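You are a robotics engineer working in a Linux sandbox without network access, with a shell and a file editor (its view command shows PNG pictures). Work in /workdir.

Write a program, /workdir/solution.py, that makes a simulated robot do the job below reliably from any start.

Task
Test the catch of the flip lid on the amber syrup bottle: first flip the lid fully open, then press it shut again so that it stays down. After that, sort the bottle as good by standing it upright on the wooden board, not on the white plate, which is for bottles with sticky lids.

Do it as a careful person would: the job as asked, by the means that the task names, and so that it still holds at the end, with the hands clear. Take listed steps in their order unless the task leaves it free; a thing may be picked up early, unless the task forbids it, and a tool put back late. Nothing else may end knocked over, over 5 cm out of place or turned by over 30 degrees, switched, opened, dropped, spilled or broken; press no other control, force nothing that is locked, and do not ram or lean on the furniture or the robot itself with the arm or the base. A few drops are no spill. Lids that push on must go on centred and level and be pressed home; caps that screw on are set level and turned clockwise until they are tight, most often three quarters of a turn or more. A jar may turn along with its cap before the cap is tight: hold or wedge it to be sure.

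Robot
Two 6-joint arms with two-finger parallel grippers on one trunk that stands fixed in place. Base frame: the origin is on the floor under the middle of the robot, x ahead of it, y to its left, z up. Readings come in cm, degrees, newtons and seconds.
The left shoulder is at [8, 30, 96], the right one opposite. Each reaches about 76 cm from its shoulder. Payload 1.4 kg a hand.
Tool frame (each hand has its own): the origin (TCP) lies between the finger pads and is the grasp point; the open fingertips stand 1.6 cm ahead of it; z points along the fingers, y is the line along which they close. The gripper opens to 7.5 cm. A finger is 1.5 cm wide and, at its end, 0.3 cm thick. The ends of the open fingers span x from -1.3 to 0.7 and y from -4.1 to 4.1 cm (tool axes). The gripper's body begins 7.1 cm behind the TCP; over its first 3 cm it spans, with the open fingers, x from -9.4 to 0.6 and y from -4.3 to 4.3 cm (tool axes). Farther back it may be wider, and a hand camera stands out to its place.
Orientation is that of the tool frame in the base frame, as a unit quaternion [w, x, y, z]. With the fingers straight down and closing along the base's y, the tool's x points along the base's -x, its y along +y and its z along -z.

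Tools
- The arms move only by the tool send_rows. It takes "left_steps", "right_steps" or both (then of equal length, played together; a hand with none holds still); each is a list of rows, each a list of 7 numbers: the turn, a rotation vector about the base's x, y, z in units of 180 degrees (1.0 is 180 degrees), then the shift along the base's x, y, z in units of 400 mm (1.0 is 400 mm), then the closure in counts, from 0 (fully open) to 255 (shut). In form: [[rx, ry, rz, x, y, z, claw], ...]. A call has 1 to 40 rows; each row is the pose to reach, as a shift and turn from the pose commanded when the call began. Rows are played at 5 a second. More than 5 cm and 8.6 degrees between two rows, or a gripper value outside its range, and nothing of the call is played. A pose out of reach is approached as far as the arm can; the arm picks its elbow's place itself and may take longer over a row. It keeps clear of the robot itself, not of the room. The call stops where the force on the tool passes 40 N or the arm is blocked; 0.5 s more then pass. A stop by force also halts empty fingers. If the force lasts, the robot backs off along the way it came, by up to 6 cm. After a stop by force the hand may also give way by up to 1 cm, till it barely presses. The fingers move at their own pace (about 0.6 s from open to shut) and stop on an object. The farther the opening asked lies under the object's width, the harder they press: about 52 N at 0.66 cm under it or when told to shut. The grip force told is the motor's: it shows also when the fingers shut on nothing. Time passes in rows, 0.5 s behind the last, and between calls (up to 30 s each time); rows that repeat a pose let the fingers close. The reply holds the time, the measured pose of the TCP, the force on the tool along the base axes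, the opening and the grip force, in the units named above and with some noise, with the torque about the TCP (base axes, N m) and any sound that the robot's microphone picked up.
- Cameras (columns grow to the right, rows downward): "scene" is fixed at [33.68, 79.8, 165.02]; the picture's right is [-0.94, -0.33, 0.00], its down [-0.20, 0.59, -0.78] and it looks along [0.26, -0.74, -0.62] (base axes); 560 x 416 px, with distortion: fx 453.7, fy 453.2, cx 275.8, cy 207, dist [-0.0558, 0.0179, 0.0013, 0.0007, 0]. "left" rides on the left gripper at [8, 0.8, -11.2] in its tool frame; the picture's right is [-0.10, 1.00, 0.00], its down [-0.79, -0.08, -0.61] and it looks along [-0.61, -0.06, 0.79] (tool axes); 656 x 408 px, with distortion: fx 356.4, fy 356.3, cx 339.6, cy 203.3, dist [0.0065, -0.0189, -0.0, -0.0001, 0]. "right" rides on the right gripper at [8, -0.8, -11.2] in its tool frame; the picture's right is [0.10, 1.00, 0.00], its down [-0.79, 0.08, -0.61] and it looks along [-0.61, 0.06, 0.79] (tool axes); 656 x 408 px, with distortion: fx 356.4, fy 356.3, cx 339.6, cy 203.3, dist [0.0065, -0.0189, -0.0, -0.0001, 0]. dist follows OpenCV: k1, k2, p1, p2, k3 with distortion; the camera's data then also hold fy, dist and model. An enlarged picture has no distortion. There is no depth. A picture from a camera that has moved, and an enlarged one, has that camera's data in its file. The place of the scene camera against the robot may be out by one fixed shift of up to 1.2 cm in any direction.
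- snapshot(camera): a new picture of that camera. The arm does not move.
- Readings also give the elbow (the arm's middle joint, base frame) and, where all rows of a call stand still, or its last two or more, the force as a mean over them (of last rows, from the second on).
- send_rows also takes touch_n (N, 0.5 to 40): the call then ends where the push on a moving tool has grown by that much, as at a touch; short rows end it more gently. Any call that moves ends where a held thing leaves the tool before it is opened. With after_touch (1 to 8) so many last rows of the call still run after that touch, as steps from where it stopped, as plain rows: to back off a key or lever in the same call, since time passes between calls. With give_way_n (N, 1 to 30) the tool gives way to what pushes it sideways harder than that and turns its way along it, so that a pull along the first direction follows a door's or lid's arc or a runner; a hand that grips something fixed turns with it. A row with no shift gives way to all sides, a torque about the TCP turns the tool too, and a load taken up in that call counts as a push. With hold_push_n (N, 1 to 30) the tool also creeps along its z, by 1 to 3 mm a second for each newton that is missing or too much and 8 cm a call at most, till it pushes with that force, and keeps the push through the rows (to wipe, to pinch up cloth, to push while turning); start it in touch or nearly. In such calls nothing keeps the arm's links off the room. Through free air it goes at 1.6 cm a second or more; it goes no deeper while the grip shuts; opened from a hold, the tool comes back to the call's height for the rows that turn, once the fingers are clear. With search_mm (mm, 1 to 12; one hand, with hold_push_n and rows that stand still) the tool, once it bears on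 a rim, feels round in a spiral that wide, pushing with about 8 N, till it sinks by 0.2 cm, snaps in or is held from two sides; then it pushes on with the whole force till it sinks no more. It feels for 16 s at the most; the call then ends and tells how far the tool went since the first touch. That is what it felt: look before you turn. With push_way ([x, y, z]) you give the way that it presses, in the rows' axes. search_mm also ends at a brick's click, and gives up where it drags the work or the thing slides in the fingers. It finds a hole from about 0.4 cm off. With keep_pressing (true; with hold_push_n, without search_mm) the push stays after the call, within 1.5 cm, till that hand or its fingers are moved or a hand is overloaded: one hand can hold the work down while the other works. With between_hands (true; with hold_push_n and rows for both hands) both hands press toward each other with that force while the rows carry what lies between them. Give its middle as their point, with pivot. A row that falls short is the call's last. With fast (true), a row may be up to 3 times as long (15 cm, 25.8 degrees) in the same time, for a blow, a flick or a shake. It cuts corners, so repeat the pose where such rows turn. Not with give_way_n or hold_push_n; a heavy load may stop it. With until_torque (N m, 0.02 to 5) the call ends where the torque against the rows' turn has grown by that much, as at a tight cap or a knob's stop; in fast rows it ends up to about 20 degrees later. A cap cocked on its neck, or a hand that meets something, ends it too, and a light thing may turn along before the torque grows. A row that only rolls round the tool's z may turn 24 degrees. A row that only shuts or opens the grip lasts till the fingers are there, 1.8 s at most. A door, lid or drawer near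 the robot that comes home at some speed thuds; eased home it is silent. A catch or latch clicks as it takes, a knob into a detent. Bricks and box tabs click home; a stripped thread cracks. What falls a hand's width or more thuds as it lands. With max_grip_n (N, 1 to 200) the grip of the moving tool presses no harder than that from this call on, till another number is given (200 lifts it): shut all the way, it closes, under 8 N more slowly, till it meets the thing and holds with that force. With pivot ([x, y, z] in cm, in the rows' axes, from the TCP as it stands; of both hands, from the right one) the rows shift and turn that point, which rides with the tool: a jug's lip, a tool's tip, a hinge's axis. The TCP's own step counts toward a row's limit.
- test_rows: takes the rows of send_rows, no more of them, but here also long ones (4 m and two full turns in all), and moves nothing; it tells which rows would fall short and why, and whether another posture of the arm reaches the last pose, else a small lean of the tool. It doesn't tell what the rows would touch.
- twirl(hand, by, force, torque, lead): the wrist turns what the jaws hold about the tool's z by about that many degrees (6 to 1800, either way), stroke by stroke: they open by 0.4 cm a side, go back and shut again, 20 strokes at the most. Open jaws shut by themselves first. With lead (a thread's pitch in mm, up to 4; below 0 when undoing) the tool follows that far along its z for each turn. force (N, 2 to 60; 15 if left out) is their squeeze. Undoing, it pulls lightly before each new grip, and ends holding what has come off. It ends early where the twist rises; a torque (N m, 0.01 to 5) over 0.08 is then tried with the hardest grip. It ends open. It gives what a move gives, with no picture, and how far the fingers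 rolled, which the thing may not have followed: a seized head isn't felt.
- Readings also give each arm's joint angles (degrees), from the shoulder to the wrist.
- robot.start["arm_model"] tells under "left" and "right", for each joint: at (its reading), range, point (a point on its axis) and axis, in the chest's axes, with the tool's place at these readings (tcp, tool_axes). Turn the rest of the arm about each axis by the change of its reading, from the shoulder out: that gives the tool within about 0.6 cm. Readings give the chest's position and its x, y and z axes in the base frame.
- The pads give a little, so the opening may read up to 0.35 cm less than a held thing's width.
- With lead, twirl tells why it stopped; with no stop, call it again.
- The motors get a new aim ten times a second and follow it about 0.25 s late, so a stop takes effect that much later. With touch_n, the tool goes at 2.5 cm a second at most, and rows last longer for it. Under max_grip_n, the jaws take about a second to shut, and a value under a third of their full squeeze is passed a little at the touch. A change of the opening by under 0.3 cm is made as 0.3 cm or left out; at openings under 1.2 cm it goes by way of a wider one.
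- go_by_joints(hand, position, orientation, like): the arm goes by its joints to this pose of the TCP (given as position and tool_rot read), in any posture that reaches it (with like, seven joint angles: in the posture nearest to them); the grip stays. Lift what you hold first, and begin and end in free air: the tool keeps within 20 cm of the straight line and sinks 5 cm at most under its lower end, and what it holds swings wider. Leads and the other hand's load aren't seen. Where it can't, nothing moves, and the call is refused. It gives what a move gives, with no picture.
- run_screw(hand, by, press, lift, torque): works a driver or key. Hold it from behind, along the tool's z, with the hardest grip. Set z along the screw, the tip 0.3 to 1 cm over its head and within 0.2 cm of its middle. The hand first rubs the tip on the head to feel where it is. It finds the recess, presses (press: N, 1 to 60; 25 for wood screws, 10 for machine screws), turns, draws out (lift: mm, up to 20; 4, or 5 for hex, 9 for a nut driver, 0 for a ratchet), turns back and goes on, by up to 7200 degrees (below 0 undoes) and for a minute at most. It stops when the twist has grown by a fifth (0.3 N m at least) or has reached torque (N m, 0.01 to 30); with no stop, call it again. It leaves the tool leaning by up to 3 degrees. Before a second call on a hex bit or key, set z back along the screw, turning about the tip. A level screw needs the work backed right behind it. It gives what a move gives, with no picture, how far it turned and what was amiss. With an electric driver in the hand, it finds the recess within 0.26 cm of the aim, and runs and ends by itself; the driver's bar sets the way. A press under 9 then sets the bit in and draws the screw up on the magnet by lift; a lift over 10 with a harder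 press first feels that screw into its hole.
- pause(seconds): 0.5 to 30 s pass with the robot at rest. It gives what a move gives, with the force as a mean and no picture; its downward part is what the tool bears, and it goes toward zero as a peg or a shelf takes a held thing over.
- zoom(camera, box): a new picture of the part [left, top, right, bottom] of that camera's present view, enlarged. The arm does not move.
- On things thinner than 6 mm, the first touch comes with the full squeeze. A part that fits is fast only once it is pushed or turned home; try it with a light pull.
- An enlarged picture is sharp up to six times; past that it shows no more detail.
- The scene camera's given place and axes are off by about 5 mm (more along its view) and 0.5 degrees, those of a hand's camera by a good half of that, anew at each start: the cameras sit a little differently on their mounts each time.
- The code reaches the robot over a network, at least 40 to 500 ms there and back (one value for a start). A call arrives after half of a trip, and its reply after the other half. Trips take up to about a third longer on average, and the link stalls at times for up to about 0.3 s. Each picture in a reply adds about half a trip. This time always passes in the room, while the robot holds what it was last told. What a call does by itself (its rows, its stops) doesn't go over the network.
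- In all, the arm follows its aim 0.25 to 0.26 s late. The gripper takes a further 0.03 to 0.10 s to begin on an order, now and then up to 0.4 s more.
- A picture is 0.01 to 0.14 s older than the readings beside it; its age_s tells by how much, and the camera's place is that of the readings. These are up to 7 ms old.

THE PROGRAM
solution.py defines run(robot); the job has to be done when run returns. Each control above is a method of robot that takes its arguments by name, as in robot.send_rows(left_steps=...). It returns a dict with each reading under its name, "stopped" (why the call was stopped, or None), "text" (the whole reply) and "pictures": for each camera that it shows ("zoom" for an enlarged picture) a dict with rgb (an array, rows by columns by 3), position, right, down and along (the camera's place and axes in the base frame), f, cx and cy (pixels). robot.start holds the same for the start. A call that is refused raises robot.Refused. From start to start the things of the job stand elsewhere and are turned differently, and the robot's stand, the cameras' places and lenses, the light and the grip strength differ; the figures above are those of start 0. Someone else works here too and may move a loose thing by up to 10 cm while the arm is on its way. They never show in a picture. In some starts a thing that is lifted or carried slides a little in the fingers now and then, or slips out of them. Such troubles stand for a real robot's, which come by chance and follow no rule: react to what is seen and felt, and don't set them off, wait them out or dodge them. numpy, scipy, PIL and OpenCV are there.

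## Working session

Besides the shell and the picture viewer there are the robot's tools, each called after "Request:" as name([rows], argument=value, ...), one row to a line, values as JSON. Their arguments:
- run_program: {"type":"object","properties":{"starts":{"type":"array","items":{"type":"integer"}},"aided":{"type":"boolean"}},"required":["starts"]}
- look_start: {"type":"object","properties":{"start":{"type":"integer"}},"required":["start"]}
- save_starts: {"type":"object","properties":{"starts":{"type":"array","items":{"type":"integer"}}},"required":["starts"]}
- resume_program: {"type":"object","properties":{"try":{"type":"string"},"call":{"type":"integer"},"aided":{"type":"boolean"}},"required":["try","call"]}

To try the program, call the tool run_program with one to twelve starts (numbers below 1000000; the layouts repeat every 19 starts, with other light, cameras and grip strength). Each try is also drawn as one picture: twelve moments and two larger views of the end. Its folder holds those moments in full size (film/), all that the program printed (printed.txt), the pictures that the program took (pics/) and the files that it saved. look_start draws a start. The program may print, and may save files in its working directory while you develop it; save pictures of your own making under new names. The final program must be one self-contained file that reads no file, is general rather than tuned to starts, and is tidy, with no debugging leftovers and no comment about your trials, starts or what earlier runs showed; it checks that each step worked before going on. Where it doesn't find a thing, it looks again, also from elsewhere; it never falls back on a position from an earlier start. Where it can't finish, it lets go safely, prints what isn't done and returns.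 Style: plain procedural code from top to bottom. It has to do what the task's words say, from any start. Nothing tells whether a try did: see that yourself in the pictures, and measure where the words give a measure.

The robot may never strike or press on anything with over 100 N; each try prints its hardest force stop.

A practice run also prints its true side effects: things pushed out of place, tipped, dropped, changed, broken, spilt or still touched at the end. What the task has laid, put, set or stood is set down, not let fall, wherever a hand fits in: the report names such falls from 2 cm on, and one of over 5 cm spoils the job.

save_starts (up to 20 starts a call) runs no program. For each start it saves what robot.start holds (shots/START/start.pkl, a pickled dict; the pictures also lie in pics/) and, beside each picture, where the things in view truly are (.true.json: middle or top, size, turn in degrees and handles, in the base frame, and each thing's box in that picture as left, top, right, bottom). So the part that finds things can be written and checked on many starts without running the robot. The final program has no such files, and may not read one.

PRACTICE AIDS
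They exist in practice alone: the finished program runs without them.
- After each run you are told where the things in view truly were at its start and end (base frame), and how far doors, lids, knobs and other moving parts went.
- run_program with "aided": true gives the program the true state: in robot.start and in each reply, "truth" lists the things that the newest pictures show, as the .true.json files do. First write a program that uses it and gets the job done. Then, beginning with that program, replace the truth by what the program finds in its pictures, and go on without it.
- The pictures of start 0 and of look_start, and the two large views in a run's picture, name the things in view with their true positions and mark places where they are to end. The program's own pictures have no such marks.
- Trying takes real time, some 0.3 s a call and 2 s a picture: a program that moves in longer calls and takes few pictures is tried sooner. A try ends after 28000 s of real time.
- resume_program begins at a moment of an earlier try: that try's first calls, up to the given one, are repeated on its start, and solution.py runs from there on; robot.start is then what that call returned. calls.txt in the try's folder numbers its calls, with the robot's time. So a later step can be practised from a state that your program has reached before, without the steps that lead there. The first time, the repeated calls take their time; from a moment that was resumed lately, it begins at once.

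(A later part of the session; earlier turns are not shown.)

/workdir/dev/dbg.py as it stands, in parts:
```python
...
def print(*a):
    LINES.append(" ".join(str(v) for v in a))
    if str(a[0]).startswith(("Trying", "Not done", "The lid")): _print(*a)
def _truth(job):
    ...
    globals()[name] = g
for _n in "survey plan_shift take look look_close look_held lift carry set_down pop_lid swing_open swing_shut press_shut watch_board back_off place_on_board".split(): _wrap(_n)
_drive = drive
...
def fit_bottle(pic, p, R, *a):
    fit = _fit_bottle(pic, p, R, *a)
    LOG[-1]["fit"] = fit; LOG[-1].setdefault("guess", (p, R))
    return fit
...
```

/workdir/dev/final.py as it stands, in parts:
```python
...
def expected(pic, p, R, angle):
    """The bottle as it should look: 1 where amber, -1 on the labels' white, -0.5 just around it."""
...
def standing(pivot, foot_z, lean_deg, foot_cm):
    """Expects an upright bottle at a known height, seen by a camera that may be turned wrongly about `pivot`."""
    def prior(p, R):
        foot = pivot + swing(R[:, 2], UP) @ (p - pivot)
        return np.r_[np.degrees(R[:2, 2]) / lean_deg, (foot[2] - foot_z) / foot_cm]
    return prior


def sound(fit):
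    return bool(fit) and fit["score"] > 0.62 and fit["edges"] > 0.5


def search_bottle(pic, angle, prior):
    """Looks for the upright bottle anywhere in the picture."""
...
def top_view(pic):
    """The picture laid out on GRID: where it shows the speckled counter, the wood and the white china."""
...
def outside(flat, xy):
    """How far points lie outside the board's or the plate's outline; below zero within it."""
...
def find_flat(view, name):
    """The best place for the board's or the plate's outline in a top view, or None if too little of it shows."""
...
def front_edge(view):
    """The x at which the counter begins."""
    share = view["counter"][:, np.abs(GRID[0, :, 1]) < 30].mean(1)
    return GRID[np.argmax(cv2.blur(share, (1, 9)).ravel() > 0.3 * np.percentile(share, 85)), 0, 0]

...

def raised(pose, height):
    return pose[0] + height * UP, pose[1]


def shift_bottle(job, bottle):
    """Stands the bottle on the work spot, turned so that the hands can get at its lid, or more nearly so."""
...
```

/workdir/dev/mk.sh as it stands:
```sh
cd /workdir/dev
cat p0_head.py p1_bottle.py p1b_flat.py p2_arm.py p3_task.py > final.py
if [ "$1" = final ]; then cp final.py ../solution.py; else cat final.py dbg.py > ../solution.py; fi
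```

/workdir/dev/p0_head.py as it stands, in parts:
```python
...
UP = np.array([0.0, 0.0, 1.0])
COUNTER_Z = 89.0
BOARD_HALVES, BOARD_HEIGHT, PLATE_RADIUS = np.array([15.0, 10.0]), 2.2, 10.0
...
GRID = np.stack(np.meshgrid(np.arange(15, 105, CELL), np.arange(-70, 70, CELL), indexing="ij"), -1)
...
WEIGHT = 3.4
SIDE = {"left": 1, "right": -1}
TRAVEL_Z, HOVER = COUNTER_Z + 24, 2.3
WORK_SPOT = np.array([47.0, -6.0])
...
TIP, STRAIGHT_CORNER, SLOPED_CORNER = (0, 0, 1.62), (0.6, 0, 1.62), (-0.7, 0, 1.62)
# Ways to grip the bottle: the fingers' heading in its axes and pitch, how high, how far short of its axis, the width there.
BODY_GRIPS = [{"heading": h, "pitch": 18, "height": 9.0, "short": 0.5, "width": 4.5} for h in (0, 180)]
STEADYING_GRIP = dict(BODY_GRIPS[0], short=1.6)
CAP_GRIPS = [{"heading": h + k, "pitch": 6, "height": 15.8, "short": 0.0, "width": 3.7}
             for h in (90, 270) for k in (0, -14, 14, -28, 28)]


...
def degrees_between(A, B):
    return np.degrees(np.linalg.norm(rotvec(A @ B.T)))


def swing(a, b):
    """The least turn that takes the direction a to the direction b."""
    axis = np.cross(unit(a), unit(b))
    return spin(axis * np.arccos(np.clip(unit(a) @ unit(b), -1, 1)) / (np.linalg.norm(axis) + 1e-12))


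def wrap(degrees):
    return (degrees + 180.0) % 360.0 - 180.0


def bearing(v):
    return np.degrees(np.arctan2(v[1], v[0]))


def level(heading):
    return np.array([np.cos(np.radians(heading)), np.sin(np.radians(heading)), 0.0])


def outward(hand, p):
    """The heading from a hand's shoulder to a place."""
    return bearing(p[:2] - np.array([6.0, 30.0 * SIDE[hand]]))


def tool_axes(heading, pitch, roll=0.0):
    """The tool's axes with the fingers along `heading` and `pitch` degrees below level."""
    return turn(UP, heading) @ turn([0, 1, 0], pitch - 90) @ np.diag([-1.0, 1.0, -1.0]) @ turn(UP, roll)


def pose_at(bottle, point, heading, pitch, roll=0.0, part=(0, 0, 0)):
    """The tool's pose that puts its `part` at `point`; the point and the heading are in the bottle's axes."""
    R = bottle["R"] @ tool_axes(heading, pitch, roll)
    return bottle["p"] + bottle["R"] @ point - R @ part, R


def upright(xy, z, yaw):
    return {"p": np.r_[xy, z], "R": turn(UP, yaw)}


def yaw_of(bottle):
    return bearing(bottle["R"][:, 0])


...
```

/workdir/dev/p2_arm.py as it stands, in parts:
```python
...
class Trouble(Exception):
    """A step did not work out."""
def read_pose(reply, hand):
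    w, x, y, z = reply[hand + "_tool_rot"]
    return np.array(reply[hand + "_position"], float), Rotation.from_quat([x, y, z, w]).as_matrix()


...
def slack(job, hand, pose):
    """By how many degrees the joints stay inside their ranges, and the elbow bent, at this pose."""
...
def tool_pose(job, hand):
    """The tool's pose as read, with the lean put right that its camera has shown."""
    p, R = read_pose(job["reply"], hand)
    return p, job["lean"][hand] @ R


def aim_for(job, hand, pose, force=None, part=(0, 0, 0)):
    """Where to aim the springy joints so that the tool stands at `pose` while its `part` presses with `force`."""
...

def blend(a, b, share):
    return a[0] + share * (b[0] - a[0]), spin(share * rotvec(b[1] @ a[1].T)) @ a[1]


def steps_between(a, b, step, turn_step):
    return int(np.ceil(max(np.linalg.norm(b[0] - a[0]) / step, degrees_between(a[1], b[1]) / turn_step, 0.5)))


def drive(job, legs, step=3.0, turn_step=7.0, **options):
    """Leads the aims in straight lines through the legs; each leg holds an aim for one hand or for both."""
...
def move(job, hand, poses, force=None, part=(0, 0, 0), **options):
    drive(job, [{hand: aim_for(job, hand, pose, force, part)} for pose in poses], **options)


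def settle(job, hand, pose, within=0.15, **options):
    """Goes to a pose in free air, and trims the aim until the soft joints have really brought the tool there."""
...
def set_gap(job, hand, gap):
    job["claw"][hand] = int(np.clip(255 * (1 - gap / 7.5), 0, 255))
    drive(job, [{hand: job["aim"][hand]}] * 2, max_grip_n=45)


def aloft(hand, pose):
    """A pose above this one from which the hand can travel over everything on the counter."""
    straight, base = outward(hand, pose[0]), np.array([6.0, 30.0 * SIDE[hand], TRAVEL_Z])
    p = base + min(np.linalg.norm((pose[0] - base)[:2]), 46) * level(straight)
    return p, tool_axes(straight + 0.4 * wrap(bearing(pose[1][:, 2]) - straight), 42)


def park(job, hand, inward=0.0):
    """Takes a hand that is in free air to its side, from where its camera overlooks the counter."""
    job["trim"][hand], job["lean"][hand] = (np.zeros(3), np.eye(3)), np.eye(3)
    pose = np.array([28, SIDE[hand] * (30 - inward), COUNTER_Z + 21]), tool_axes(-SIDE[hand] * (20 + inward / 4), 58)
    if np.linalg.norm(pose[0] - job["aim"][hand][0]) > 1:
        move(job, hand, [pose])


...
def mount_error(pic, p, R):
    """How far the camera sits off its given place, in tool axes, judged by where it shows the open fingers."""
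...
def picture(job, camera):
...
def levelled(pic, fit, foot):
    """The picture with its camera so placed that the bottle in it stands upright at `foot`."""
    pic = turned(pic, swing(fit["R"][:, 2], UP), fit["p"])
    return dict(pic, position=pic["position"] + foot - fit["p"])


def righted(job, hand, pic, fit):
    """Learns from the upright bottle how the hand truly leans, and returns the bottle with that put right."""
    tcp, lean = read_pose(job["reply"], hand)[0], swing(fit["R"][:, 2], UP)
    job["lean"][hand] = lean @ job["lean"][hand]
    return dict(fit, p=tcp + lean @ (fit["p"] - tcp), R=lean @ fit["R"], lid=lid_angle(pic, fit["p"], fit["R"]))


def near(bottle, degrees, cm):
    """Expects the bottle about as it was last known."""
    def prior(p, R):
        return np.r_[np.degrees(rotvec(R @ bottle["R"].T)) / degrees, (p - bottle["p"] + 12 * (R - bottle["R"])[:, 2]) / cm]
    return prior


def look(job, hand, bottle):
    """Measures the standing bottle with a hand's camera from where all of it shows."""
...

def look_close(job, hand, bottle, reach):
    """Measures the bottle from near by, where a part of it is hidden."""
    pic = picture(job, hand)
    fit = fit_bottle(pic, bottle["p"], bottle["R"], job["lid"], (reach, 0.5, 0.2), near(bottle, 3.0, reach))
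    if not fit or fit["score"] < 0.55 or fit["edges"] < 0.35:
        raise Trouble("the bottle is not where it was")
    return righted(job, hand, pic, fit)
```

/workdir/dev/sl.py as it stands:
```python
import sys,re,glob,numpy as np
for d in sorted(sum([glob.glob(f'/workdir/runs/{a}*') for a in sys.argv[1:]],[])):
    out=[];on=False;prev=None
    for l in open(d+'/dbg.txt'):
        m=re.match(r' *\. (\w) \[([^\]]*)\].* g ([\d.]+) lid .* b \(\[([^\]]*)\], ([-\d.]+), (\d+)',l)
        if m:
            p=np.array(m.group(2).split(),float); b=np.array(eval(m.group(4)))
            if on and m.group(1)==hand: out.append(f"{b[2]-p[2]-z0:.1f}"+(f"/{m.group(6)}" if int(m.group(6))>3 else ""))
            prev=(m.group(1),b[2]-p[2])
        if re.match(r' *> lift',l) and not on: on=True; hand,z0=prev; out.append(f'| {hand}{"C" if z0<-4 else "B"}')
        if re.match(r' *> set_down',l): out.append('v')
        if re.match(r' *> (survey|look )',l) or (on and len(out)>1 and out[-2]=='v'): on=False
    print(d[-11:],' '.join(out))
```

View /workdir/w/m.png

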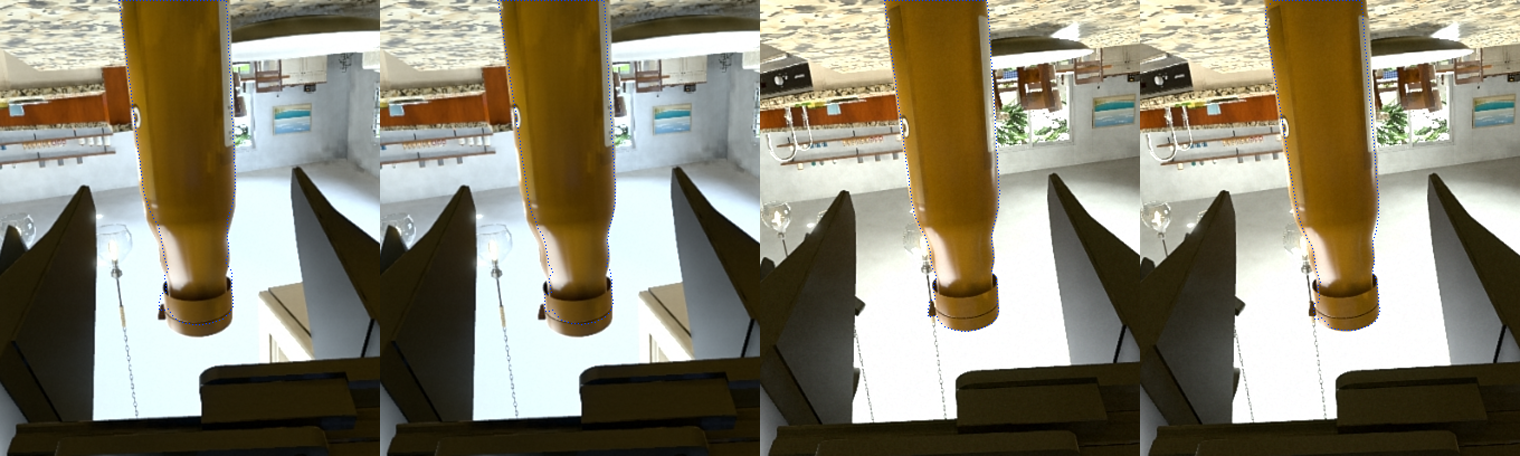

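```bash
cd /workdir/dev && python - <<'EOF'
def sub(path, a, b):
    s=open(path).read(); assert s.count(a)==1,(path,a,s.count(a)); open(path,'w').write(s.replace(a,b))
sub('p0_head.py','TRAVEL_Z, HOVER = COUNTER_Z + 24, 2.3','TRAVEL_Z, HOVER = COUNTER_Z + 24, 2.1')
sub('p0_head.py','''# Ways to grip the bottle: the fingers' heading in its axes and pitch, how high, how far short of its axis, the width there.
BODY_GRIPS = [{"heading": h, "pitch": 18, "height": 9.0, "short": 0.5, "width": 4.5} for h in (0, 180)]
STEADYING_GRIP = dict(BODY_GRIPS[0], short=1.6)
CAP_GRIPS = [{"heading": h + k, "pitch": 6, "height": 15.8, "short": 0.0, "width": 3.7}
             for h in (90, 270) for k in (0, -14, 14, -28, 28)]
''','''# Ways to grip the bottle: the fingers' heading in its axes and their pitch, how high, how far short of its axis,
# its width there, and how far it may slide down.
BODY_GRIPS = [{"heading": h, "pitch": 18, "height": 9.0, "short": 0.5, "width": 4.5, "spare": 3.0} for h in (0, 180)]
STEADYING_GRIP = dict(BODY_GRIPS[0], pitch=15, height=9.2, short=2.0)
CAP_GRIPS = [{"heading": h + k, "pitch": 6, "height": 15.8, "short": 0.0, "width": 3.7, "spare": 1.0}
             for h in (90, 270) for k in (0, -14, 14, -28, 28)]
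# Where the right hand looks at the lid from: its fingertips' place and its heading, in the bottle's axes.
FAR, FRONT, BESIDE = ((2.5, -9, 16.5), 125), ((1, -4.5, 16.5), 125), ((6, -2, 18), 148)
''')
sub('p2_arm.py','''def look_close(job, hand, bottle, reach):
    """Measures the bottle from near by, where a part of it is hidden."""
    pic = picture(job, hand)
    fit = fit_bottle(pic, bottle["p"], bottle["R"], job["lid"], (reach, 0.5, 0.2), near(bottle, 3.0, reach))
    if not fit or fit["score"] < 0.55 or fit["edges"] < 0.35:
        raise Trouble("the bottle is not where it was")
    return righted(job, hand, pic, fit)
''','''def fit_near(job, pic, bottle, reach, degrees):
    """The bottle in a picture that may hide a part of it, if it is within `reach` of where it is expected."""
    fit = fit_bottle(pic, bottle["p"], bottle["R"], job["lid"], (reach, 1.1, 0.5, 0.2), near(bottle, degrees, min(reach, 4)))
    return fit if fit and fit["score"] > 0.5 and fit["edges"] > 0.38 else None


def look_close(job, hand, bottle, reach, degrees):
    """Measures the standing bottle from near by."""
    pic = picture(job, hand)
    fit = fit_near(job, pic, bottle, reach, degrees)
    if not fit:
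        raise Trouble("the bottle is not where it was")
    return righted(job, hand, pic, fit)
''')
EOF
cat > p3_task.py <<'EOF'


# ---------------------------------------------------------------- overlooking the counter

def overlook(job, camera):
    """The standing bottle, the board and the plate, as far as one camera shows them."""
    pic = picture(job, camera)
    eye = pic["position"]
    fit = search_bottle(pic, job["lid"], standing(eye, COUNTER_Z + 0.5, 4.0 if camera in SIDE else 0.7, 1.5))
    if sound(fit):
        xy = (eye + swing(fit["R"][:, 2], UP) @ (fit["p"] - eye))[:2] if camera in SIDE else fit["p"][:2]
        bottle = upright(xy, ground(job, xy), yaw_of(fit))
        pic = levelled(pic, fit, bottle["p"]) if camera in SIDE else pic
    elif camera in SIDE:
        return {}
    view = top_view(pic)
    return {"bottle": bottle if sound(fit) else None, "board": find_flat(view, "board"), "plate": find_flat(view, "plate")}


def survey(job):
    """Finds the bottle, the board and the plate: with the scene camera, else with the hands', also from other places."""
    found = {}
    for inward in (0, -12, 14):
        for hand in SIDE:
            park(job, hand, inward)
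        for camera in ("scene", "left", "right"):
            for name, thing in overlook(job, camera).items():
                if thing and (name not in found or found[name].get("shown", 1) < 0.55 < thing.get("shown", 0)):
                    found[name] = thing
            if len(found) == 3 and found["board"]["shown"] > 0.55:
                break
        if "bottle" in found and "board" in found:
            job["board"], job["plate"] = found["board"], found.get("plate", job["plate"])
            xy = found["bottle"]["p"][:2]
            return upright(xy, ground(job, xy), yaw_of(found["bottle"]))
    raise Trouble("the board is not to be seen" if "bottle" in found else "the bottle is not to be seen standing")


def ground(job, xy):
    return COUNTER_Z + BOARD_HEIGHT * bool(job["board"] and outside(job["board"], xy) < -1)


def clearance(job, xy):
    return np.min([outside(flat, xy) for flat in (job["board"], job["plate"]) if flat], axis=0)


def work_spot(job):
    """A place on the bare counter where both hands can work on the bottle."""
    spots = GRID[(GRID[..., 0] >= min(max(46, job["edge"] + 9), 52)) & (GRID[..., 0] <= 53) & (np.abs(GRID[..., 1] + 7) <= 11)]
    return spots[np.argmin(np.maximum(11 - clearance(job, spots), 0) ** 2 + np.linalg.norm(spots - WORK_SPOT, axis=1))]


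def work_yaw(xy):
    """The bottle's yaw at which the left hand can hold it while the right one gets at its lid."""
    return (outward("left", xy) + outward("right", xy)) / 2 - 73


def ready_for_test(job, bottle):
    xy = bottle["p"][:2]
    return np.linalg.norm(xy - work_spot(job)) < 5 and clearance(job, xy) > 4.5 and abs(wrap(yaw_of(bottle) - work_yaw(xy))) < 10


def check_way(job, way):
    """Makes sure that neither the board nor the plate has come to lie on these places."""
    view = top_view(picture(job, "scene"))
    for flat in (find_flat(view, "board"), find_flat(view, "plate")):
        if flat and np.any(outside(flat, way) < np.minimum(5, clearance(job, way) - 4)):
            raise Trouble(f"the {flat['name']} lies in the way now")


def board_beside(job, camera, bottle):
    """Finds the board in a picture that is first brought in line with the bottle's known place."""
    pic = picture(job, camera)
    fit = fit_near(job, pic, bottle, 7, 3.0)
    return fit and find_flat(top_view(levelled(pic, fit, bottle["p"])), "board")


def watch_board(job, bottle):
    """Looks at the board around the bottle with the right hand's camera, else with the scene camera."""
    base = np.array([6.0, -30.0, COUNTER_Z + 25])
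    heading = bearing(bottle["p"] - base)
    move(job, "right", [(base + 33 * level(heading), tool_axes(heading, 58))])
    return board_beside(job, "right", bottle) or board_beside(job, "scene", bottle)


# ---------------------------------------------------------------- moving the bottle

def grip_poses(bottle, grip):
    """The hand's poses for a first look at the bottle, for a close look, and for gripping it."""
    heading, height = grip["heading"], grip["height"]
    return [pose_at(bottle, z * UP - back * level(heading), heading, pitch)
            for back, z, pitch in ((15, 13, 42), (7.5, height + 0.3, grip["pitch"]), (grip["short"], height, grip["pitch"]))]


def ease(job, hand, bottle, grip):
    """The least slack of the joints in taking or leaving the bottle with this grip; reaching across counts against it."""
    view, close, hold = grip_poses(bottle, grip)
    least = 3 * (SIDE[hand] * view[0][1] + 16)
    for pose in (hold, raised(hold, 5), close, view, aloft(hand, view)):
        if least > 0:
            least = min(least, slack(job, hand, pose))
    return least


def plan_shift(job, bottle, xy):
    """The hand, the grip and the bottle's pose at `xy` with which it is turned as nearly as can be for the test."""
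    plans = []
    for hand in SIDE:
        for grip in BODY_GRIPS + [grip for grip in CAP_GRIPS if job["lid"] is not None or grip["heading"] < 180]:
            taking = ease(job, hand, bottle, grip)
            for off in sorted(range(-180, 180, 10), key=abs) if taking > 4 else ():
                goal = upright(xy, COUNTER_Z, work_yaw(xy) + off)
                if abs(wrap(yaw_of(goal) + grip["heading"] - outward(hand, xy))) < 70 and ease(job, hand, goal, grip) > 14:
                    cost = (off != 0) * (30 + max(abs(off), 50) / 2) + 3 * max(20 - taking, 0)
                    cost += (grip in CAP_GRIPS) * (8 + abs(grip["heading"] % 180 - 90) / 10) + 10 * job["tried"].count((hand, grip))
                    plans.append((cost, hand, grip, goal))
                    break
    if not plans:
        raise Trouble("neither hand can grip the bottle where it stands")
    return min(plans, key=lambda plan: plan[0])[1:]


def take(job, hand, bottle, grip):
    """Grips the standing bottle and returns where it is."""
    view = grip_poses(bottle, grip)[0]
    move(job, hand, [aloft(hand, view), view])
    seen = look(job, hand, bottle)
    there = upright(seen["p"][:2], ground(job, seen["p"][:2]), yaw_of(seen))
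    if np.linalg.norm(there["p"] - bottle["p"]) > 6 or degrees_between(there["R"], bottle["R"]) > 20 or ease(job, hand, there, grip) < 2:
        job["bottle"] = there
        raise Trouble("the bottle stands elsewhere now")
    for reach in (4, 2):
        settle(job, hand, grip_poses(seen, grip)[1], within=0.3, step=2.0)
        last, seen = seen, look_close(job, hand, seen, reach, (0.4, 0.4, 1.5))
        if np.linalg.norm(seen["p"] - last["p"]) < 1.6:
            break
    settle(job, hand, grip_poses(seen, grip)[2], within=0.25, step=1.0)
    job["grip_height"] = tool_pose(job, hand)[0][2] - bottle["p"][2]
    set_gap(job, hand, 0)
    if not -0.6 < job["reply"][hand + "_finger_gap"] - grip["width"] < 0.8:
        raise Trouble("the fingers have missed the bottle")
    return seen


def holds(job, hand):
    return job["claw"][hand] == 255 and job["reply"][hand + "_finger_gap"] > 2.7


def slide_in_hand(job, hand, grip):
    """How far the held bottle has slid down in the fingers."""
    if not holds(job, hand):
        raise Trouble("the bottle has slipped from the fingers")
    p, R = tool_pose(job, hand)
    q, S = grip_poses(upright((0, 0), 0, 0), grip)[2]
    fit = fit_near(job, picture(job, hand), {"p": p - R @ S.T @ q, "R": R @ S.T}, 4, (4, 4, 2))
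    slide = (p - fit["p"]) @ fit["R"][:, 2] - grip["height"] if fit else job["slide"]
    if slide > grip["spare"] and clearance(job, p[:2]) > 6:
        raise Trouble("the bottle has slid too far in the fingers")
    return slide if slide > 0.6 else 0.0


def hold_up(job, hand, grip, pose):
    """Gets the bottle as high as this pose of the hand is to hold it, though the joints stick or the bottle slide."""
    for extra in (1.2, 1.9, 2.6, 3.3, 4.0, 4.0, 4.0):
        job["slide"] = slide_in_hand(job, hand, grip)
        high = raised(pose, job["slide"])
        if tool_pose(job, hand)[0][2] > high[0][2] - 0.7:
            return
        drive(job, [{hand: aim_for(job, hand, high, (WEIGHT + more) * UP)} for more in (extra, extra, extra, 0)], step=0.9)
    raise Trouble("the bottle does not come up")


def carry(job, hand, grip, start, goal):
    """Lifts the bottle to one pose of the hand and carries it to another, keeping the sagging arm to its way."""
    hold_up(job, hand, grip, start)
    n = steps_between(start, goal, 8, 35)
    for k in range(1, n + 1):
        pose = blend(start, goal, k / n)
        high = raised(pose, job["slide"])
        move(job, hand, [high], WEIGHT * UP, step=1.5, turn_step=5)
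        shift, twist = job["trim"][hand]
        job["trim"][hand] = np.clip(shift + 0.5 * (high[0] - tool_pose(job, hand)[0]), -0.8, 0.8), twist
        hold_up(job, hand, grip, raised(pose, -1.0 if k == n else 0.0))


def set_down(job, hand, pose):
    """Lowers the bottle until it stands."""
    drive(job, [{hand: aim_for(job, hand, raised(pose, job["slide"]), force * UP)} for force in (WEIGHT, 0.0, -1.5)], step=0.6)


def let_go(job, hand):
    """Takes the load off the arm and opens the fingers gently."""
    move(job, hand, [tool_pose(job, hand)], step=1.0)
    set_gap(job, hand, job["reply"][hand + "_finger_gap"] + 0.7)
    set_gap(job, hand, 7.5)
    job["slide"] = 0.0


def draw_back(job, hand):
    """Takes fingers that point at the bottle from the side straight back from it."""
    p, R = tool_pose(job, hand)
    if R[2, 2] > -0.5:
        move(job, hand, [(p - 7 * level(bearing(R[:, 2])) + 1.5 * UP, R)], step=1.5)


def rise(job, hand):
    p, R = tool_pose(job, hand)
    if R[2, 2] > -0.75:
        move(job, hand, [aloft(hand, (p - 4 * level(bearing(R[:, 2])), R))])


def shift_bottle(job, bottle):
    """Stands the bottle on the work spot, turned so that the hands can get at its lid, or more nearly so."""
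    hand, grip, goal = plan_shift(job, bottle, work_spot(job))
    job["tried"].append((hand, grip))
    seen = take(job, hand, bottle, grip)
    way = np.linspace(bottle["p"][:2], goal["p"][:2], 12)
    check_way(job, way)
    height = HOVER + BOARD_HEIGHT * (clearance(job, way).min() < 6.5)
    goal["p"][2] += seen["p"][2] - bottle["p"][2]
    start, end = grip_poses(seen, grip)[2], grip_poses(goal, grip)[2]
    carry(job, hand, grip, raised(start, COUNTER_Z + height - bottle["p"][2]), raised(end, height))
    set_down(job, hand, end)
    let_go(job, hand)
    draw_back(job, hand)
    rise(job, hand)
    job["tried"].clear()


# ---------------------------------------------------------------- the lid

def hold_down(job, newtons):
    """The left hand's aim with which it presses the bottle onto the counter."""
    return aim_for(job, "left", job["hold"], -newtons * UP)


def look_at_lid(job, bottle, view, reach=1.5):
    if job["claw"]["right"]:
        set_gap(job, "right", 7.5)
    settle(job, "right", pose_at(bottle, *view, 0, 90, SLOPED_CORNER), within=0.25, step=2.0)
    return look_close(job, "right", bottle, reach, 3.0)


def pop_lid(job, bottle):
    """Sets the shut fingertips against the collar, under the tab, and lifts harder each time until the catch gives."""
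    set_gap(job, "right", 0)
    settle(job, "right", pose_at(bottle, (0, -2.7, 15.85), 125, 0, 90, SLOPED_CORNER), within=0.12, step=1.0)
    inward = 3 * bottle["R"][:, 1]
    touch, under = (pose_at(bottle, (0, -1.84, z), 125, 0, 90, SLOPED_CORNER) for z in (15.85, 16.55))
    move(job, "right", [touch, touch], inward, SLOPED_CORNER, step=0.5)
    job["lid"] = None

    def lifting(newtons):
        return {"left": hold_down(job, newtons + 2), "right": aim_for(job, "right", under, inward + newtons * UP, SLOPED_CORNER)}

    drive(job, [lifting(4)], step=0.7)
    for newtons in (7, 9, 11, 13, 15.5, 18, 21, 24, 27):
        if tool_pose(job, "right")[0][2] > under[0][2] + 2:
            break
        drive(job, [lifting(newtons), lifting(newtons), lifting(4)], step=1.5)
    drive(job, [{"left": hold_down(job, 6), "right": aim_for(job, "right", pose_at(bottle, (1, -5, 20.5), 125, 5, 90, TIP))}], step=1.5)


def swing_open(job, bottle):
    """Follows the lid round its hinge with the fingertips and presses it against its stop."""
    set_gap(job, "right", 0)
    front, *arc, stop = (pose_at(bottle, (0, y, z), 122, 15, 90, TIP) for y, z in
                         ((-3.3, 17.9), (-1.8, 17.9), (-0.6, 18.7), (0.9, 19.4), (2.5, 19.6), (3.9, 19.3), (4.7, 18.4)))
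    settle(job, "right", front, step=1.5)
    move(job, "right", arc + [stop], step=0.5)
    move(job, "right", [stop, stop], -2 * UP, TIP, step=0.5)
    move(job, "right", [pose_at(bottle, point, 135, 10, 90, TIP) for point in ((0.8, 4.7, 21), (6, 0, 21))], step=1.5)


def swing_shut(job, bottle):
    """Reaches under the open lid from the side, sweeps it over with the fingers' straight edge and lays it down."""
    set_gap(job, "right", 0)
    side, *arc, down = (pose_at(bottle, point, 145, 10, 90, STRAIGHT_CORNER) for point in
                        ((4.8, 3, 15), (-0.3, 6.1, 15), (-0.3, 6.1, 17), (-0.5, 5.5, 18.6), (-0.8, 4, 19.1), (-0.9, -0.3, 19.1), (-0.9, -0.6, 18)))
    settle(job, "right", side, within=0.2, step=1.5)
    move(job, "right", arc, step=0.6)
    move(job, "right", [down], -2 * UP, STRAIGHT_CORNER, step=0.6)


def press_shut(job, bottle):
    """Presses on the front of the lid, harder each time until the catch clicks."""
    over, on = (pose_at(bottle, (-1.1, -0.6, z), 130, 8, 90, STRAIGHT_CORNER) for z in (19.2, 17.9))
    settle(job, "right", over, within=0.25, step=1.0)

    def pressing(newtons):
        return {"right": aim_for(job, "right", on, -newtons * UP, (0, 0, 0.5))}

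    drive(job, [pressing(3)], step=0.6)
    for newtons in (6, 9, 12, 15, 18, 22, 26, 30):
        if job["clicked"]:
            break
        drive(job, [pressing(newtons), pressing(newtons), pressing(3)], step=1.5)
    move(job, "right", [over, pose_at(bottle, (4, -4, 19.5), 135, 5, 90, TIP)], step=1.5)


def open_lid(job, bottle):
    """Flips the lid open, until a look from the side shows it at its stop."""
    bottle = look_at_lid(job, bottle, BESIDE)
    for _ in range(3):
        if bottle["lid"] < 14:
            bottle = look_at_lid(job, bottle, FRONT)
            pop_lid(job, bottle)
        bottle = look_at_lid(job, bottle, FRONT)
        swing_open(job, bottle)
        bottle = look_at_lid(job, bottle, BESIDE)
        if bottle["lid"] >= 140:
            job["opened"] = True
            return bottle
    raise Trouble("the lid does not open fully")


def shut_lid(job, bottle):
    """Presses the open lid shut; it has to click and to stay down."""
    job["clicked"] = False
    swing_shut(job, bottle)
    press_shut(job, bottle)
    bottle = look_at_lid(job, bottle, BESIDE)
    if not job["clicked"] or bottle["lid"] > 12:
        raise Trouble("the lid does not stay shut")
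    job["lid"], job["tested"] = 0.0, True


def test_lid(job, bottle):
    """With the left hand holding the bottle down, flips the lid fully open and presses it shut again."""
    bottle = take(job, "left", bottle, STEADYING_GRIP)
    job["hold"] = tool_pose(job, "left")
    drive(job, [{"left": hold_down(job, 6)}], step=0.7)
    bottle = look_at_lid(job, bottle, FAR, 4)
    shut_lid(job, open_lid(job, bottle))
    draw_back(job, "right")
    park(job, "right")
    let_go(job, "left")
    draw_back(job, "left")
    rise(job, "left")


# ---------------------------------------------------------------- the board

def place_on_board(job, grip, z):
    """How the bottle is to stand on the board: as near its middle as the left arm reaches with ease."""
    toward = level(outward("left", job["board"]["xy"]))[:2]
    for short in np.arange(0, 12, 1.0):
        goal = upright(job["board"]["xy"] - short * toward, z, bearing(toward) - grip["heading"])
        if outside(job["board"], goal["p"][:2]) < -4.5 and ease(job, "left", goal, grip) > 12:
            return goal
    raise Trouble("the board is out of reach")


def stand_on_board(job, bottle, grip):
    """Carries the bottle over the middle of the board, sets it down, and sees whether it stands well."""
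    seen = take(job, "left", bottle, grip)
    top = COUNTER_Z + BOARD_HEIGHT
    here = raised(grip_poses(seen, grip)[2], top + HOVER - bottle["p"][2])
    for _ in range(4):
        goal = place_on_board(job, grip, top + seen["p"][2] - bottle["p"][2])
        end = grip_poses(goal, grip)[2]
        carry(job, "left", grip, here, raised(end, HOVER))
        here, last = raised(end, HOVER), job["board"]
        hanging = np.r_[goal["p"][:2], top - job["slide"]] + tool_pose(job, "left")[0] - end[0]
        job["board"] = watch_board(job, dict(goal, p=hanging)) or last
        if np.linalg.norm(job["board"]["xy"] - last["xy"]) < 2.5:
            break
    set_down(job, "left", end)
    let_go(job, "left")
    draw_back(job, "left")
    move(job, "left", [grip_poses(goal, grip)[0]])
    seen = look(job, "left", goal)
    rise(job, "left")
    park(job, "left")
    job["board"] = watch_board(job, dict(seen, p=np.r_[seen["p"][:2], top])) or job["board"]
    park(job, "right")
    job["sorted"] = outside(job["board"], seen["p"][:2]) < -4


# ---------------------------------------------------------------- the job

def begin(robot):
    """Notes what is known at the start, and raises the hands above the counter."""
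    job = {"robot": robot, "reply": robot.start, "aim": {hand: read_pose(robot.start, hand) for hand in SIDE},
           "trim": {hand: (np.zeros(3), np.eye(3)) for hand in SIDE}, "lean": {hand: np.eye(3) for hand in SIDE},
           "claw": {hand: 0 for hand in SIDE}, "slide": 0.0, "tried": [], "bottle": None, "board": None, "plate": None,
           "lid": 0.0, "opened": False, "clicked": False, "tested": False, "sorted": False}
    job["mount"] = {hand: mount_error(robot.start["pictures"][hand], *job["aim"][hand]) for hand in SIDE}
    job["edge"] = front_edge(top_view(robot.start["pictures"]["scene"]))
    drive(job, [{hand: (np.array([27, 30 * side, COUNTER_Z + 14]), tool_axes(0, 70)) for hand, side in SIDE.items()}])
    return job


def lower_here(job, hand):
    p, R = tool_pose(job, hand)
    set_down(job, hand, (np.r_[p[:2], ground(job, p[:2]) + job["grip_height"]], R))


def open_fingers(job, hand):
    if job["claw"][hand]:
        set_gap(job, hand, 7.5)


def back_off(job):
    """After a mishap: lets the bottle stand, and takes both hands away from it."""
    for hand in ("right", "left"):
        release = (lower_here, let_go, open_fingers) if holds(job, hand) else ()
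        for step in release + (draw_back, rise, open_fingers, park):
            try:
                step(job, hand)
            except (Trouble, job["robot"].Refused) as trouble:
                print("While backing off:", trouble)
    job["slide"] = 0.0


def next_step(job):
    bottle = survey(job)
    bottle, job["bottle"] = job["bottle"] or bottle, None
    if not job["tested"] and ready_for_test(job, bottle):
        test_lid(job, bottle)
    elif job["tested"] and ease(job, "left", bottle, BODY_GRIPS[0]) > 10:
        stand_on_board(job, bottle, BODY_GRIPS[0])
    else:
        shift_bottle(job, bottle)


def run(robot):
    job = begin(robot)
    for _ in range(18):
        try:
            next_step(job)
        except (Trouble, robot.Refused) as trouble:
            print("Trying again:", trouble)
            back_off(job)
        if job["sorted"]:
            print("The lid was flipped open and pressed shut, and the bottle stands on the board.")
            return
    print("Not done:", ", ".join(text for key, text in (("opened", "opening the lid"), ("tested", "shutting the lid"),
                                                        ("sorted", "standing the bottle on the board")) if not job[key]))
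EOF
python - <<'EOF'
def sub(path, a, b):
    s=open(path).read(); assert s.count(a)==1,(path,a,s.count(a)); open(path,'w').write(s.replace(a,b))
sub('/workdir/dev/p2_arm.py','''def blend(a, b, share):''','''def raised(pose, height):
    return pose[0] + height * UP, pose[1]


def blend(a, b, share):''')
sub('/workdir/dev/dbg.py','look_held lift carry','slide_in_hand hold_up check_way carry')
sub('/workdir/dev/dbg.py','("Trying", "Not done", "The lid")','("Trying", "Not done", "The lid", "While")')
sub('/workdir/dev/sl.py',"> lift","> carry")
EOF
bash mk.sh && python -m pyflakes final.py 2>/dev/null; python -c "import ast;ast.parse(open('/workdir/solution.py').read())"; awk 'length>140' final.py | wc -l
```

```text
2
```

Request:
run_program(starts=[14,34,29,31,24,36,7,38,41,44,46,47], aided=true)

```text
start 14: the program ran to its end; ended at 454 s after 270 calls; force stops 0; side effects: cutting board was pushed out of place; picture: runs/015_start14/film.png
truly, at the start (base frame, cm): cane syrup bottle flip lid middle [45.4, -20.5, 106.1], turned to -0.0 degrees (shut 0.0, open 150.0); cane syrup bottle middle [45.4, -20.5, 97.3], turned 79.0 degrees; cutting board middle [57.5, 16.5, 90.1], turned -128.0 degrees; side plate middle [48.3, -39.0, 90.0], turned 0.0 degrees; dish cabinet drawer middle [54.2, -2.5, 76.2], slid to 0.0 (shut 0.0, open 39.0)
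truly, at the end (base frame, cm): cane syrup bottle flip lid middle [62.4, 13.5, 105.9], turned to -0.0 degrees (shut 0.0, open 150.0); cane syrup bottle middle [61.2, 11.3, 97.5], turned -26.0 degrees; cutting board middle [63.8, 27.5, 90.1], turned -119.0 degrees; side plate middle [48.3, -39.0, 90.0], turned 0.0 degrees
truly, parts that move: cane syrup bottle flip lid turns from 0 (shut) to 150 (open) degrees: -0 at the start, -0 to 150 on the way, -0 at the end; dish cabinet drawer slides from 0 (shut) to 390 (open) mm: 0 at the start, 0 to 0 on the way, 0 at the end
Trying again: stopped in row 10 (left hand): the held thing left the tool; the commanded pose is now the measured one
Trying again: the bottle is not standing where it was
Trying again: the bottle is not standing where it was
Trying again: the bottle is not standing where it was
Trying again: the bottle is not standing where it was
Trying again: the bottle is not standing where it was
Trying again: the bottle is not standing where it was
Trying again: the bottle is not standing where it was
Trying again: the bottle is not standing where it was
Trying again: the bottle is not standing where it was
Trying again: the bottle is not standing where it was
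Trying again: the bottle is not standing where it was
Trying again: the bottle is not standing where it was
Trying again: the bottle is not standing where it was
Not done: standing the bottle on the board

start 34: the program ran to its end; ended at 279 s after 179 calls; force stops 0; side effects: none; picture: runs/015_start34/film.png
truly, at the start (base frame, cm): cane syrup bottle flip lid middle [51.9, -8.2, 106.1], turned to -0.0 degrees (shut 0.0, open 150.0); cane syrup bottle middle [51.9, -8.2, 97.3], turned 84.0 degrees; cutting board middle [50.4, 16.1, 90.1], turned 120.0 degrees; side plate middle [48.2, -34.0, 90.0], turned 0.0 degrees; dish cabinet drawer middle [49.2, 2.5, 76.2], slid to 0.0 (shut 0.0, open 39.0)
truly, at the end (base frame, cm): cane syrup bottle flip lid middle [50.4, 18.1, 108.3], turned to -0.0 degrees (shut 0.0, open 150.0); cane syrup bottle middle [50.4, 18.1, 99.5], turned -17.0 degrees; cutting board middle [50.4, 16.1, 90.1], turned 120.0 degrees; side plate middle [48.2, -34.0, 90.0], turned 0.0 degrees
truly, parts that move: cane syrup bottle flip lid turns from 0 (shut) to 150 (open) degrees: -0 at the start, -0 to 150 on the way, -0 at the end; dish cabinet drawer slides from 0 (shut) to 390 (open) mm: 0 at the start, 0 to 0 on the way, 0 at the end
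Trying again: a pose is out of reach
While backing off: a pose is out of reach
While backing off: a pose is out of reach
While backing off: a pose is out of reach
Trying again: a pose is out of reach
While backing off: a pose is out of reach
The lid was flipped open and pressed shut, and the bottle stands on the board.

start 29: the program ran to its end; ended at 209 s after 140 calls; force stops 0; side effects: none; picture: runs/015_start29/film.png
truly, at the start (base frame, cm): cane syrup bottle flip lid middle [45.5, -2.6, 106.1], turned to -0.0 degrees (shut 0.0, open 150.0); cane syrup bottle middle [45.5, -2.6, 97.3], turned -20.0 degrees; cutting board middle [53.9, 22.4, 90.1], turned -58.0 degrees; side plate middle [60.0, -20.7, 90.0], turned 0.0 degrees; dish cabinet drawer middle [54.2, 2.5, 76.2], slid to 0.0 (shut 0.0, open 39.0)
truly, at the end (base frame, cm): cane syrup bottle flip lid middle [53.2, 23.5, 108.3], turned to -0.0 degrees (shut 0.0, open 150.0); cane syrup bottle middle [53.2, 23.5, 99.5], turned -4.0 degrees; cutting board middle [53.9, 22.4, 90.1], turned -58.0 degrees; side plate middle [60.0, -20.7, 90.0], turned 0.0 degrees
truly, parts that move: cane syrup bottle flip lid turns from 0 (shut) to 150 (open) degrees: -0 at the start, -0 to 150 on the way, -0 at the end; dish cabinet drawer slides from 0 (shut) to 390 (open) mm: 0 at the start, 0 to 0 on the way, 0 at the end
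The lid was flipped open and pressed shut, and the bottle stands on the board.

start 31: the program ran to its end; ended at 266 s after 176 calls; force stops 0; side effects: none; picture: runs/015_start31/film.png
truly, at the start (base frame, cm): cane syrup bottle flip lid middle [62.3, -13.5, 106.1], turned to -0.0 degrees (shut 0.0, open 150.0); cane syrup bottle middle [62.3, -13.5, 97.3], turned -31.0 degrees; cutting board middle [56.6, 24.5, 90.1], turned 107.0 degrees; side plate middle [55.0, -34.0, 90.0], turned 0.0 degrees; dish cabinet drawer middle [54.2, 2.5, 76.2], slid to 0.0 (shut 0.0, open 39.0)
truly, at the end (base frame, cm): cane syrup bottle flip lid middle [53.8, 23.8, 108.3], turned to -0.0 degrees (shut 0.0, open 150.0); cane syrup bottle middle [53.9, 23.8, 99.5], turned -10.0 degrees; cutting board middle [56.6, 24.5, 90.1], turned 107.0 degrees; side plate middle [55.0, -34.0, 90.0], turned 0.0 degrees
truly, parts that move: cane syrup bottle flip lid turns from 0 (shut) to 150 (open) degrees: -0 at the start, -0 to 150 on the way, -0 at the end; dish cabinet drawer slides from 0 (shut) to 390 (open) mm: 0 at the start, 0 to 0 on the way, 0 at the end
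Trying again: the bottle stands elsewhere now
The lid was flipped open and pressed shut, and the bottle stands on the board.

start 24: the program ran to its end; ended at 259 s after 168 calls; force stops 0; side effects: none; picture: runs/015_start24/film.png
truly, at the start (base frame, cm): cane syrup bottle flip lid middle [50.0, 1.3, 106.1], turned to -0.0 degrees (shut 0.0, open 150.0); cane syrup bottle middle [50.0, 1.3, 97.3], turned -99.0 degrees; cutting board middle [59.7, 24.8, 90.1], turned -79.0 degrees; side plate middle [65.0, -23.1, 90.0], turned 0.0 degrees; dish cabinet drawer middle [59.2, 2.5, 76.2], slid to 0.0 (shut 0.0, open 39.0)
truly, at the end (base frame, cm): cane syrup bottle flip lid middle [60.1, 23.6, 108.3], turned to -0.0 degrees (shut 0.0, open 150.0); cane syrup bottle middle [60.1, 23.7, 99.5], turned -7.0 degrees; cutting board middle [59.7, 24.8, 90.1], turned -79.0 degrees; side plate middle [65.0, -23.1, 90.0], turned 0.0 degrees
truly, parts that move: cane syrup bottle flip lid turns from 0 (shut) to 150 (open) degrees: -0 at the start, -0 to 150 on the way, -0 at the end; dish cabinet drawer slides from 0 (shut) to 390 (open) mm: 0 at the start, 0 to 0 on the way, 0 at the end
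Trying again: stopped in row 8 (right hand): the held thing left the tool; the commanded pose is now the measured one
Trying again: a pose is out of reach
While backing off: a pose is out of reach
While backing off: a pose is out of reach
While backing off: a pose is out of reach
Trying again: a pose is out of reach
While backing off: a pose is out of reach
While backing off: a pose is out of reach
While backing off: a pose is out of reach
Trying again: a pose is out of reach
While backing off: a pose is out of reach
The lid was flipped open and pressed shut, and the bottle stands on the board.

start 36: the program ran to its end; ended at 315 s after 208 calls; force stops 0; side effects: none; picture: runs/015_start36/film.png
truly, at the start (base frame, cm): cane syrup bottle flip lid middle [51.5, -16.3, 106.1], turned to -0.0 degrees (shut 0.0, open 150.0); cane syrup bottle middle [51.5, -16.3, 97.3], turned 125.0 degrees; cutting board middle [61.1, 12.3, 90.1], turned 15.0 degrees; side plate middle [60.0, -34.2, 90.0], turned 0.0 degrees; dish cabinet drawer middle [54.2, -2.5, 76.2], slid to 0.0 (shut 0.0, open 39.0)
truly, at the end (base frame, cm): cane syrup bottle flip lid middle [59.4, 12.7, 108.3], turned to -0.0 degrees (shut 0.0, open 150.0); cane syrup bottle middle [59.4, 12.7, 99.5], turned -16.0 degrees; cutting board middle [61.1, 12.3, 90.1], turned 15.0 degrees; side plate middle [60.0, -34.2, 90.0], turned 0.0 degrees
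truly, parts that move: cane syrup bottle flip lid turns from 0 (shut) to 150 (open) degrees: -0 at the start, -0 to 150 on the way, -0 at the end; dish cabinet drawer slides from 0 (shut) to 390 (open) mm: 0 at the start, 0 to 0 on the way, 0 at the end
Trying again: a pose is out of reach
While backing off: a pose is out of reach
While backing off: a pose is out of reach
While backing off: a pose is out of reach
Trying again: a pose is out of reach
While backing off: a pose is out of reach
While backing off: a pose is out of reach
While backing off: a pose is out of reach
The lid was flipped open and pressed shut, and the bottle stands on the board.

start 7: the program ran to its end; ended at 395 s after 257 calls; force stops 0; side effects: none; picture: runs/015_start7/film.png
truly, at the start (base frame, cm): cane syrup bottle flip lid middle [66.4, -10.0, 106.1], turned to -0.0 degrees (shut 0.0, open 150.0); cane syrup bottle middle [66.4, -10.0, 97.3], turned 88.0 degrees; cutting board middle [73.1, 15.3, 90.1], turned -39.0 degrees; dish cabinet drawer middle [54.2, 7.5, 76.2], slid to 0.0 (shut 0.0, open 39.0)
truly, at the end (base frame, cm): cane syrup bottle flip lid middle [75.2, 15.7, 108.3], turned to -0.0 degrees (shut 0.0, open 150.0); cane syrup bottle middle [75.2, 15.7, 99.5], turned -15.0 degrees; cutting board middle [73.1, 15.3, 90.1], turned -39.0 degrees
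truly, parts that move: cane syrup bottle flip lid turns from 0 (shut) to 150 (open) degrees: -0 at the start, -0 to 150 on the way, -0 at the end; dish cabinet drawer slides from 0 (shut) to 390 (open) mm: 0 at the start, 0 to 0 on the way, 0 at the end
Trying again: stopped in row 10 (right hand): the held thing left the tool; the commanded pose is now the measured one
Trying again: the bottle is not where it was
Trying again: stopped in row 9 (left hand): the held thing left the tool; the commanded pose is now the measured one
Trying again: stopped in row 9 (right hand): the held thing left the tool; the commanded pose is now the measured one
The lid was flipped open and pressed shut, and the bottle stands on the board.

start 38: the program ran to its end; ended at 250 s after 176 calls; force stops 0; side effects: none; picture: runs/015_start38/film.png
truly, at the start (base frame, cm): cane syrup bottle flip lid middle [61.3, -3.2, 106.1], turned to -0.0 degrees (shut 0.0, open 150.0); cane syrup bottle middle [61.3, -3.2, 97.3], turned 38.0 degrees; cutting board middle [59.1, 26.1, 90.1], turned -116.0 degrees; dish cabinet drawer middle [54.2, 7.5, 76.2], slid to 0.0 (shut 0.0, open 39.0); side plate middle [70.0, -29.0, 90.0], turned 0.0 degrees
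truly, at the end (base frame, cm): cane syrup bottle flip lid middle [58.5, 26.3, 108.3], turned to -0.0 degrees (shut 0.0, open 150.0); cane syrup bottle middle [58.5, 26.3, 99.5], turned -5.0 degrees; cutting board middle [59.1, 26.1, 90.1], turned -116.0 degrees
truly, parts that move: cane syrup bottle flip lid turns from 0 (shut) to 150 (open) degrees: -0 at the start, -0 to 150 on the way, -0 at the end; dish cabinet drawer slides from 0 (shut) to 390 (open) mm: 0 at the start, 0 to 0 on the way, 0 at the end
The lid was flipped open and pressed shut, and the bottle stands on the board.

start 41: the program ran to its end; ended at 204 s after 138 calls; force stops 0; side effects: none; picture: runs/015_start41/film.png
truly, at the start (base frame, cm): cane syrup bottle flip lid middle [48.8, -8.9, 106.1], turned to -0.0 degrees (shut 0.0, open 150.0); cane syrup bottle middle [48.8, -8.9, 97.3], turned -102.0 degrees; cutting board middle [68.7, 16.9, 90.1], turned 167.0 degrees; dish cabinet drawer middle [49.2, 2.5, 76.2], slid to 0.0 (shut 0.0, open 39.0); side plate middle [63.1, -34.0, 90.0], turned 0.0 degrees
truly, at the end (base frame, cm): cane syrup bottle flip lid middle [69.1, 15.9, 108.3], turned to -0.0 degrees (shut 0.0, open 150.0); cane syrup bottle middle [69.1, 16.0, 99.5], turned -13.0 degrees; cutting board middle [68.7, 16.9, 90.1], turned 167.0 degrees; side plate middle [63.1, -34.0, 90.0], turned 0.0 degrees
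truly, parts that move: cane syrup bottle flip lid turns from 0 (shut) to 150 (open) degrees: -0 at the start, -0 to 150 on the way, -0 at the end; dish cabinet drawer slides from 0 (shut) to 390 (open) mm: 0 at the start, 0 to 0 on the way, 0 at the end
The lid was flipped open and pressed shut, and the bottle stands on the board.

start 44: the program ran to its end; ended at 213 s after 145 calls; force stops 0; side effects: none; picture: runs/015_start44/film.png
truly, at the start (base frame, cm): cane syrup bottle flip lid middle [46.7, -11.4, 106.1], turned to -0.0 degrees (shut 0.0, open 150.0); cane syrup bottle middle [46.7, -11.4, 97.3], turned -143.0 degrees; cutting board middle [53.1, 17.6, 90.1], turned 24.0 degrees; side plate middle [60.0, -38.5, 90.0], turned 0.0 degrees; dish cabinet drawer middle [54.2, 2.5, 76.2], slid to 0.0 (shut 0.0, open 39.0)
truly, at the end (base frame, cm): cane syrup bottle flip lid middle [52.1, 17.7, 108.3], turned to -0.0 degrees (shut 0.0, open 150.0); cane syrup bottle middle [52.1, 17.8, 99.5], turned -17.0 degrees; cutting board middle [53.1, 17.6, 90.1], turned 24.0 degrees; side plate middle [60.0, -38.5, 90.0], turned 0.0 degrees
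truly, parts that move: cane syrup bottle flip lid turns from 0 (shut) to 150 (open) degrees: -0 at the start, -0 to 150 on the way, -0 at the end; dish cabinet drawer slides from 0 (shut) to 390 (open) mm: 0 at the start, 0 to 0 on the way, 0 at the end
The lid was flipped open and pressed shut, and the bottle stands on the board.

start 46: the program ran to its end; ended at 233 s after 162 calls; force stops 0; side effects: none; picture: runs/015_start46/film.png
truly, at the start (base frame, cm): cane syrup bottle flip lid middle [54.0, 5.2, 106.1], turned to -0.0 degrees (shut 0.0, open 150.0); cane syrup bottle middle [54.0, 5.2, 97.3], turned -48.0 degrees; cutting board middle [68.2, 35.1, 90.1], turned -1.0 degrees; side plate middle [60.0, -23.7, 90.0], turned 0.0 degrees; dish cabinet drawer middle [54.2, 2.5, 76.2], slid to 0.0 (shut 0.0, open 39.0)
truly, at the end (base frame, cm): cane syrup bottle flip lid middle [67.9, 36.6, 108.3], turned to -0.0 degrees (shut 0.0, open 150.0); cane syrup bottle middle [67.9, 36.6, 99.5], turned 2.0 degrees; cutting board middle [68.2, 35.1, 90.1], turned -1.0 degrees; side plate middle [60.0, -23.7, 90.0], turned 0.0 degrees
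truly, parts that move: cane syrup bottle flip lid turns from 0 (shut) to 150 (open) degrees: -0 at the start, -0 to 150 on the way, -0 at the end; dish cabinet drawer slides from 0 (shut) to 390 (open) mm: 0 at the start, 0 to 0 on the way, 0 at the end
Trying again: a pose is out of reach
While backing off: a pose is out of reach
While backing off: a pose is out of reach
While backing off: a pose is out of reach
Trying again: a pose is out of reach
While backing off: a pose is out of reach
While backing off: a pose is out of reach
While backing off: a pose is out of reach
Trying again: a pose is out of reach
While backing off: a pose is out of reach
While backing off: a pose is out of reach
While backing off: a pose is out of reach
Trying again: a pose is out of reach
While backing off: a pose is out of reach
The lid was flipped open and pressed shut, and the bottle stands on the board.

start 47: the program ran to its end; ended at 259 s after 179 calls; force stops 0; side effects: none; picture: runs/015_start47/film.png
truly, at the start (base frame, cm): cane syrup bottle flip lid middle [66.3, -0.1, 106.1], turned to -0.0 degrees (shut 0.0, open 150.0); cane syrup bottle middle [66.3, -0.1, 97.3], turned -29.0 degrees; cutting board middle [68.0, 25.8, 90.1], turned 64.0 degrees; side plate middle [60.0, -25.1, 90.0], turned 0.0 degrees; dish cabinet drawer middle [54.2, 7.5, 76.2], slid to 0.0 (shut 0.0, open 39.0)
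truly, at the end (base frame, cm): cane syrup bottle flip lid middle [66.9, 24.3, 108.3], turned to -0.0 degrees (shut 0.0, open 150.0); cane syrup bottle middle [66.9, 24.4, 99.5], turned -4.0 degrees; cutting board middle [68.0, 25.8, 90.1], turned 64.0 degrees; side plate middle [60.0, -25.1, 90.0], turned 0.0 degrees
truly, parts that move: cane syrup bottle flip lid turns from 0 (shut) to 150 (open) degrees: -0 at the start, -0 to 150 on the way, -0 at the end; dish cabinet drawer slides from 0 (shut) to 390 (open) mm: 0 at the start, 0 to 0 on the way, 0 at the end
Trying again: the bottle is not where it was
Trying again: the bottle is not where it was
Trying again: a pose is out of reach
While backing off: a pose is out of reach
While backing off: a pose is out of reach
While backing off: a pose is out of reach
Trying again: a pose is out of reach
While backing off: a pose is out of reach
While backing off: a pose is out of reach
While backing off: a pose is out of reach
Trying again: a pose is out of reach
While backing off: a pose is out of reach
While backing off: a pose is out of reach
While backing off: a pose is out of reach
Trying again: a pose is out of reach
While backing off: a pose is out of reach
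The lid was flipped open and pressed shut, and the bottle stands on the board.
```

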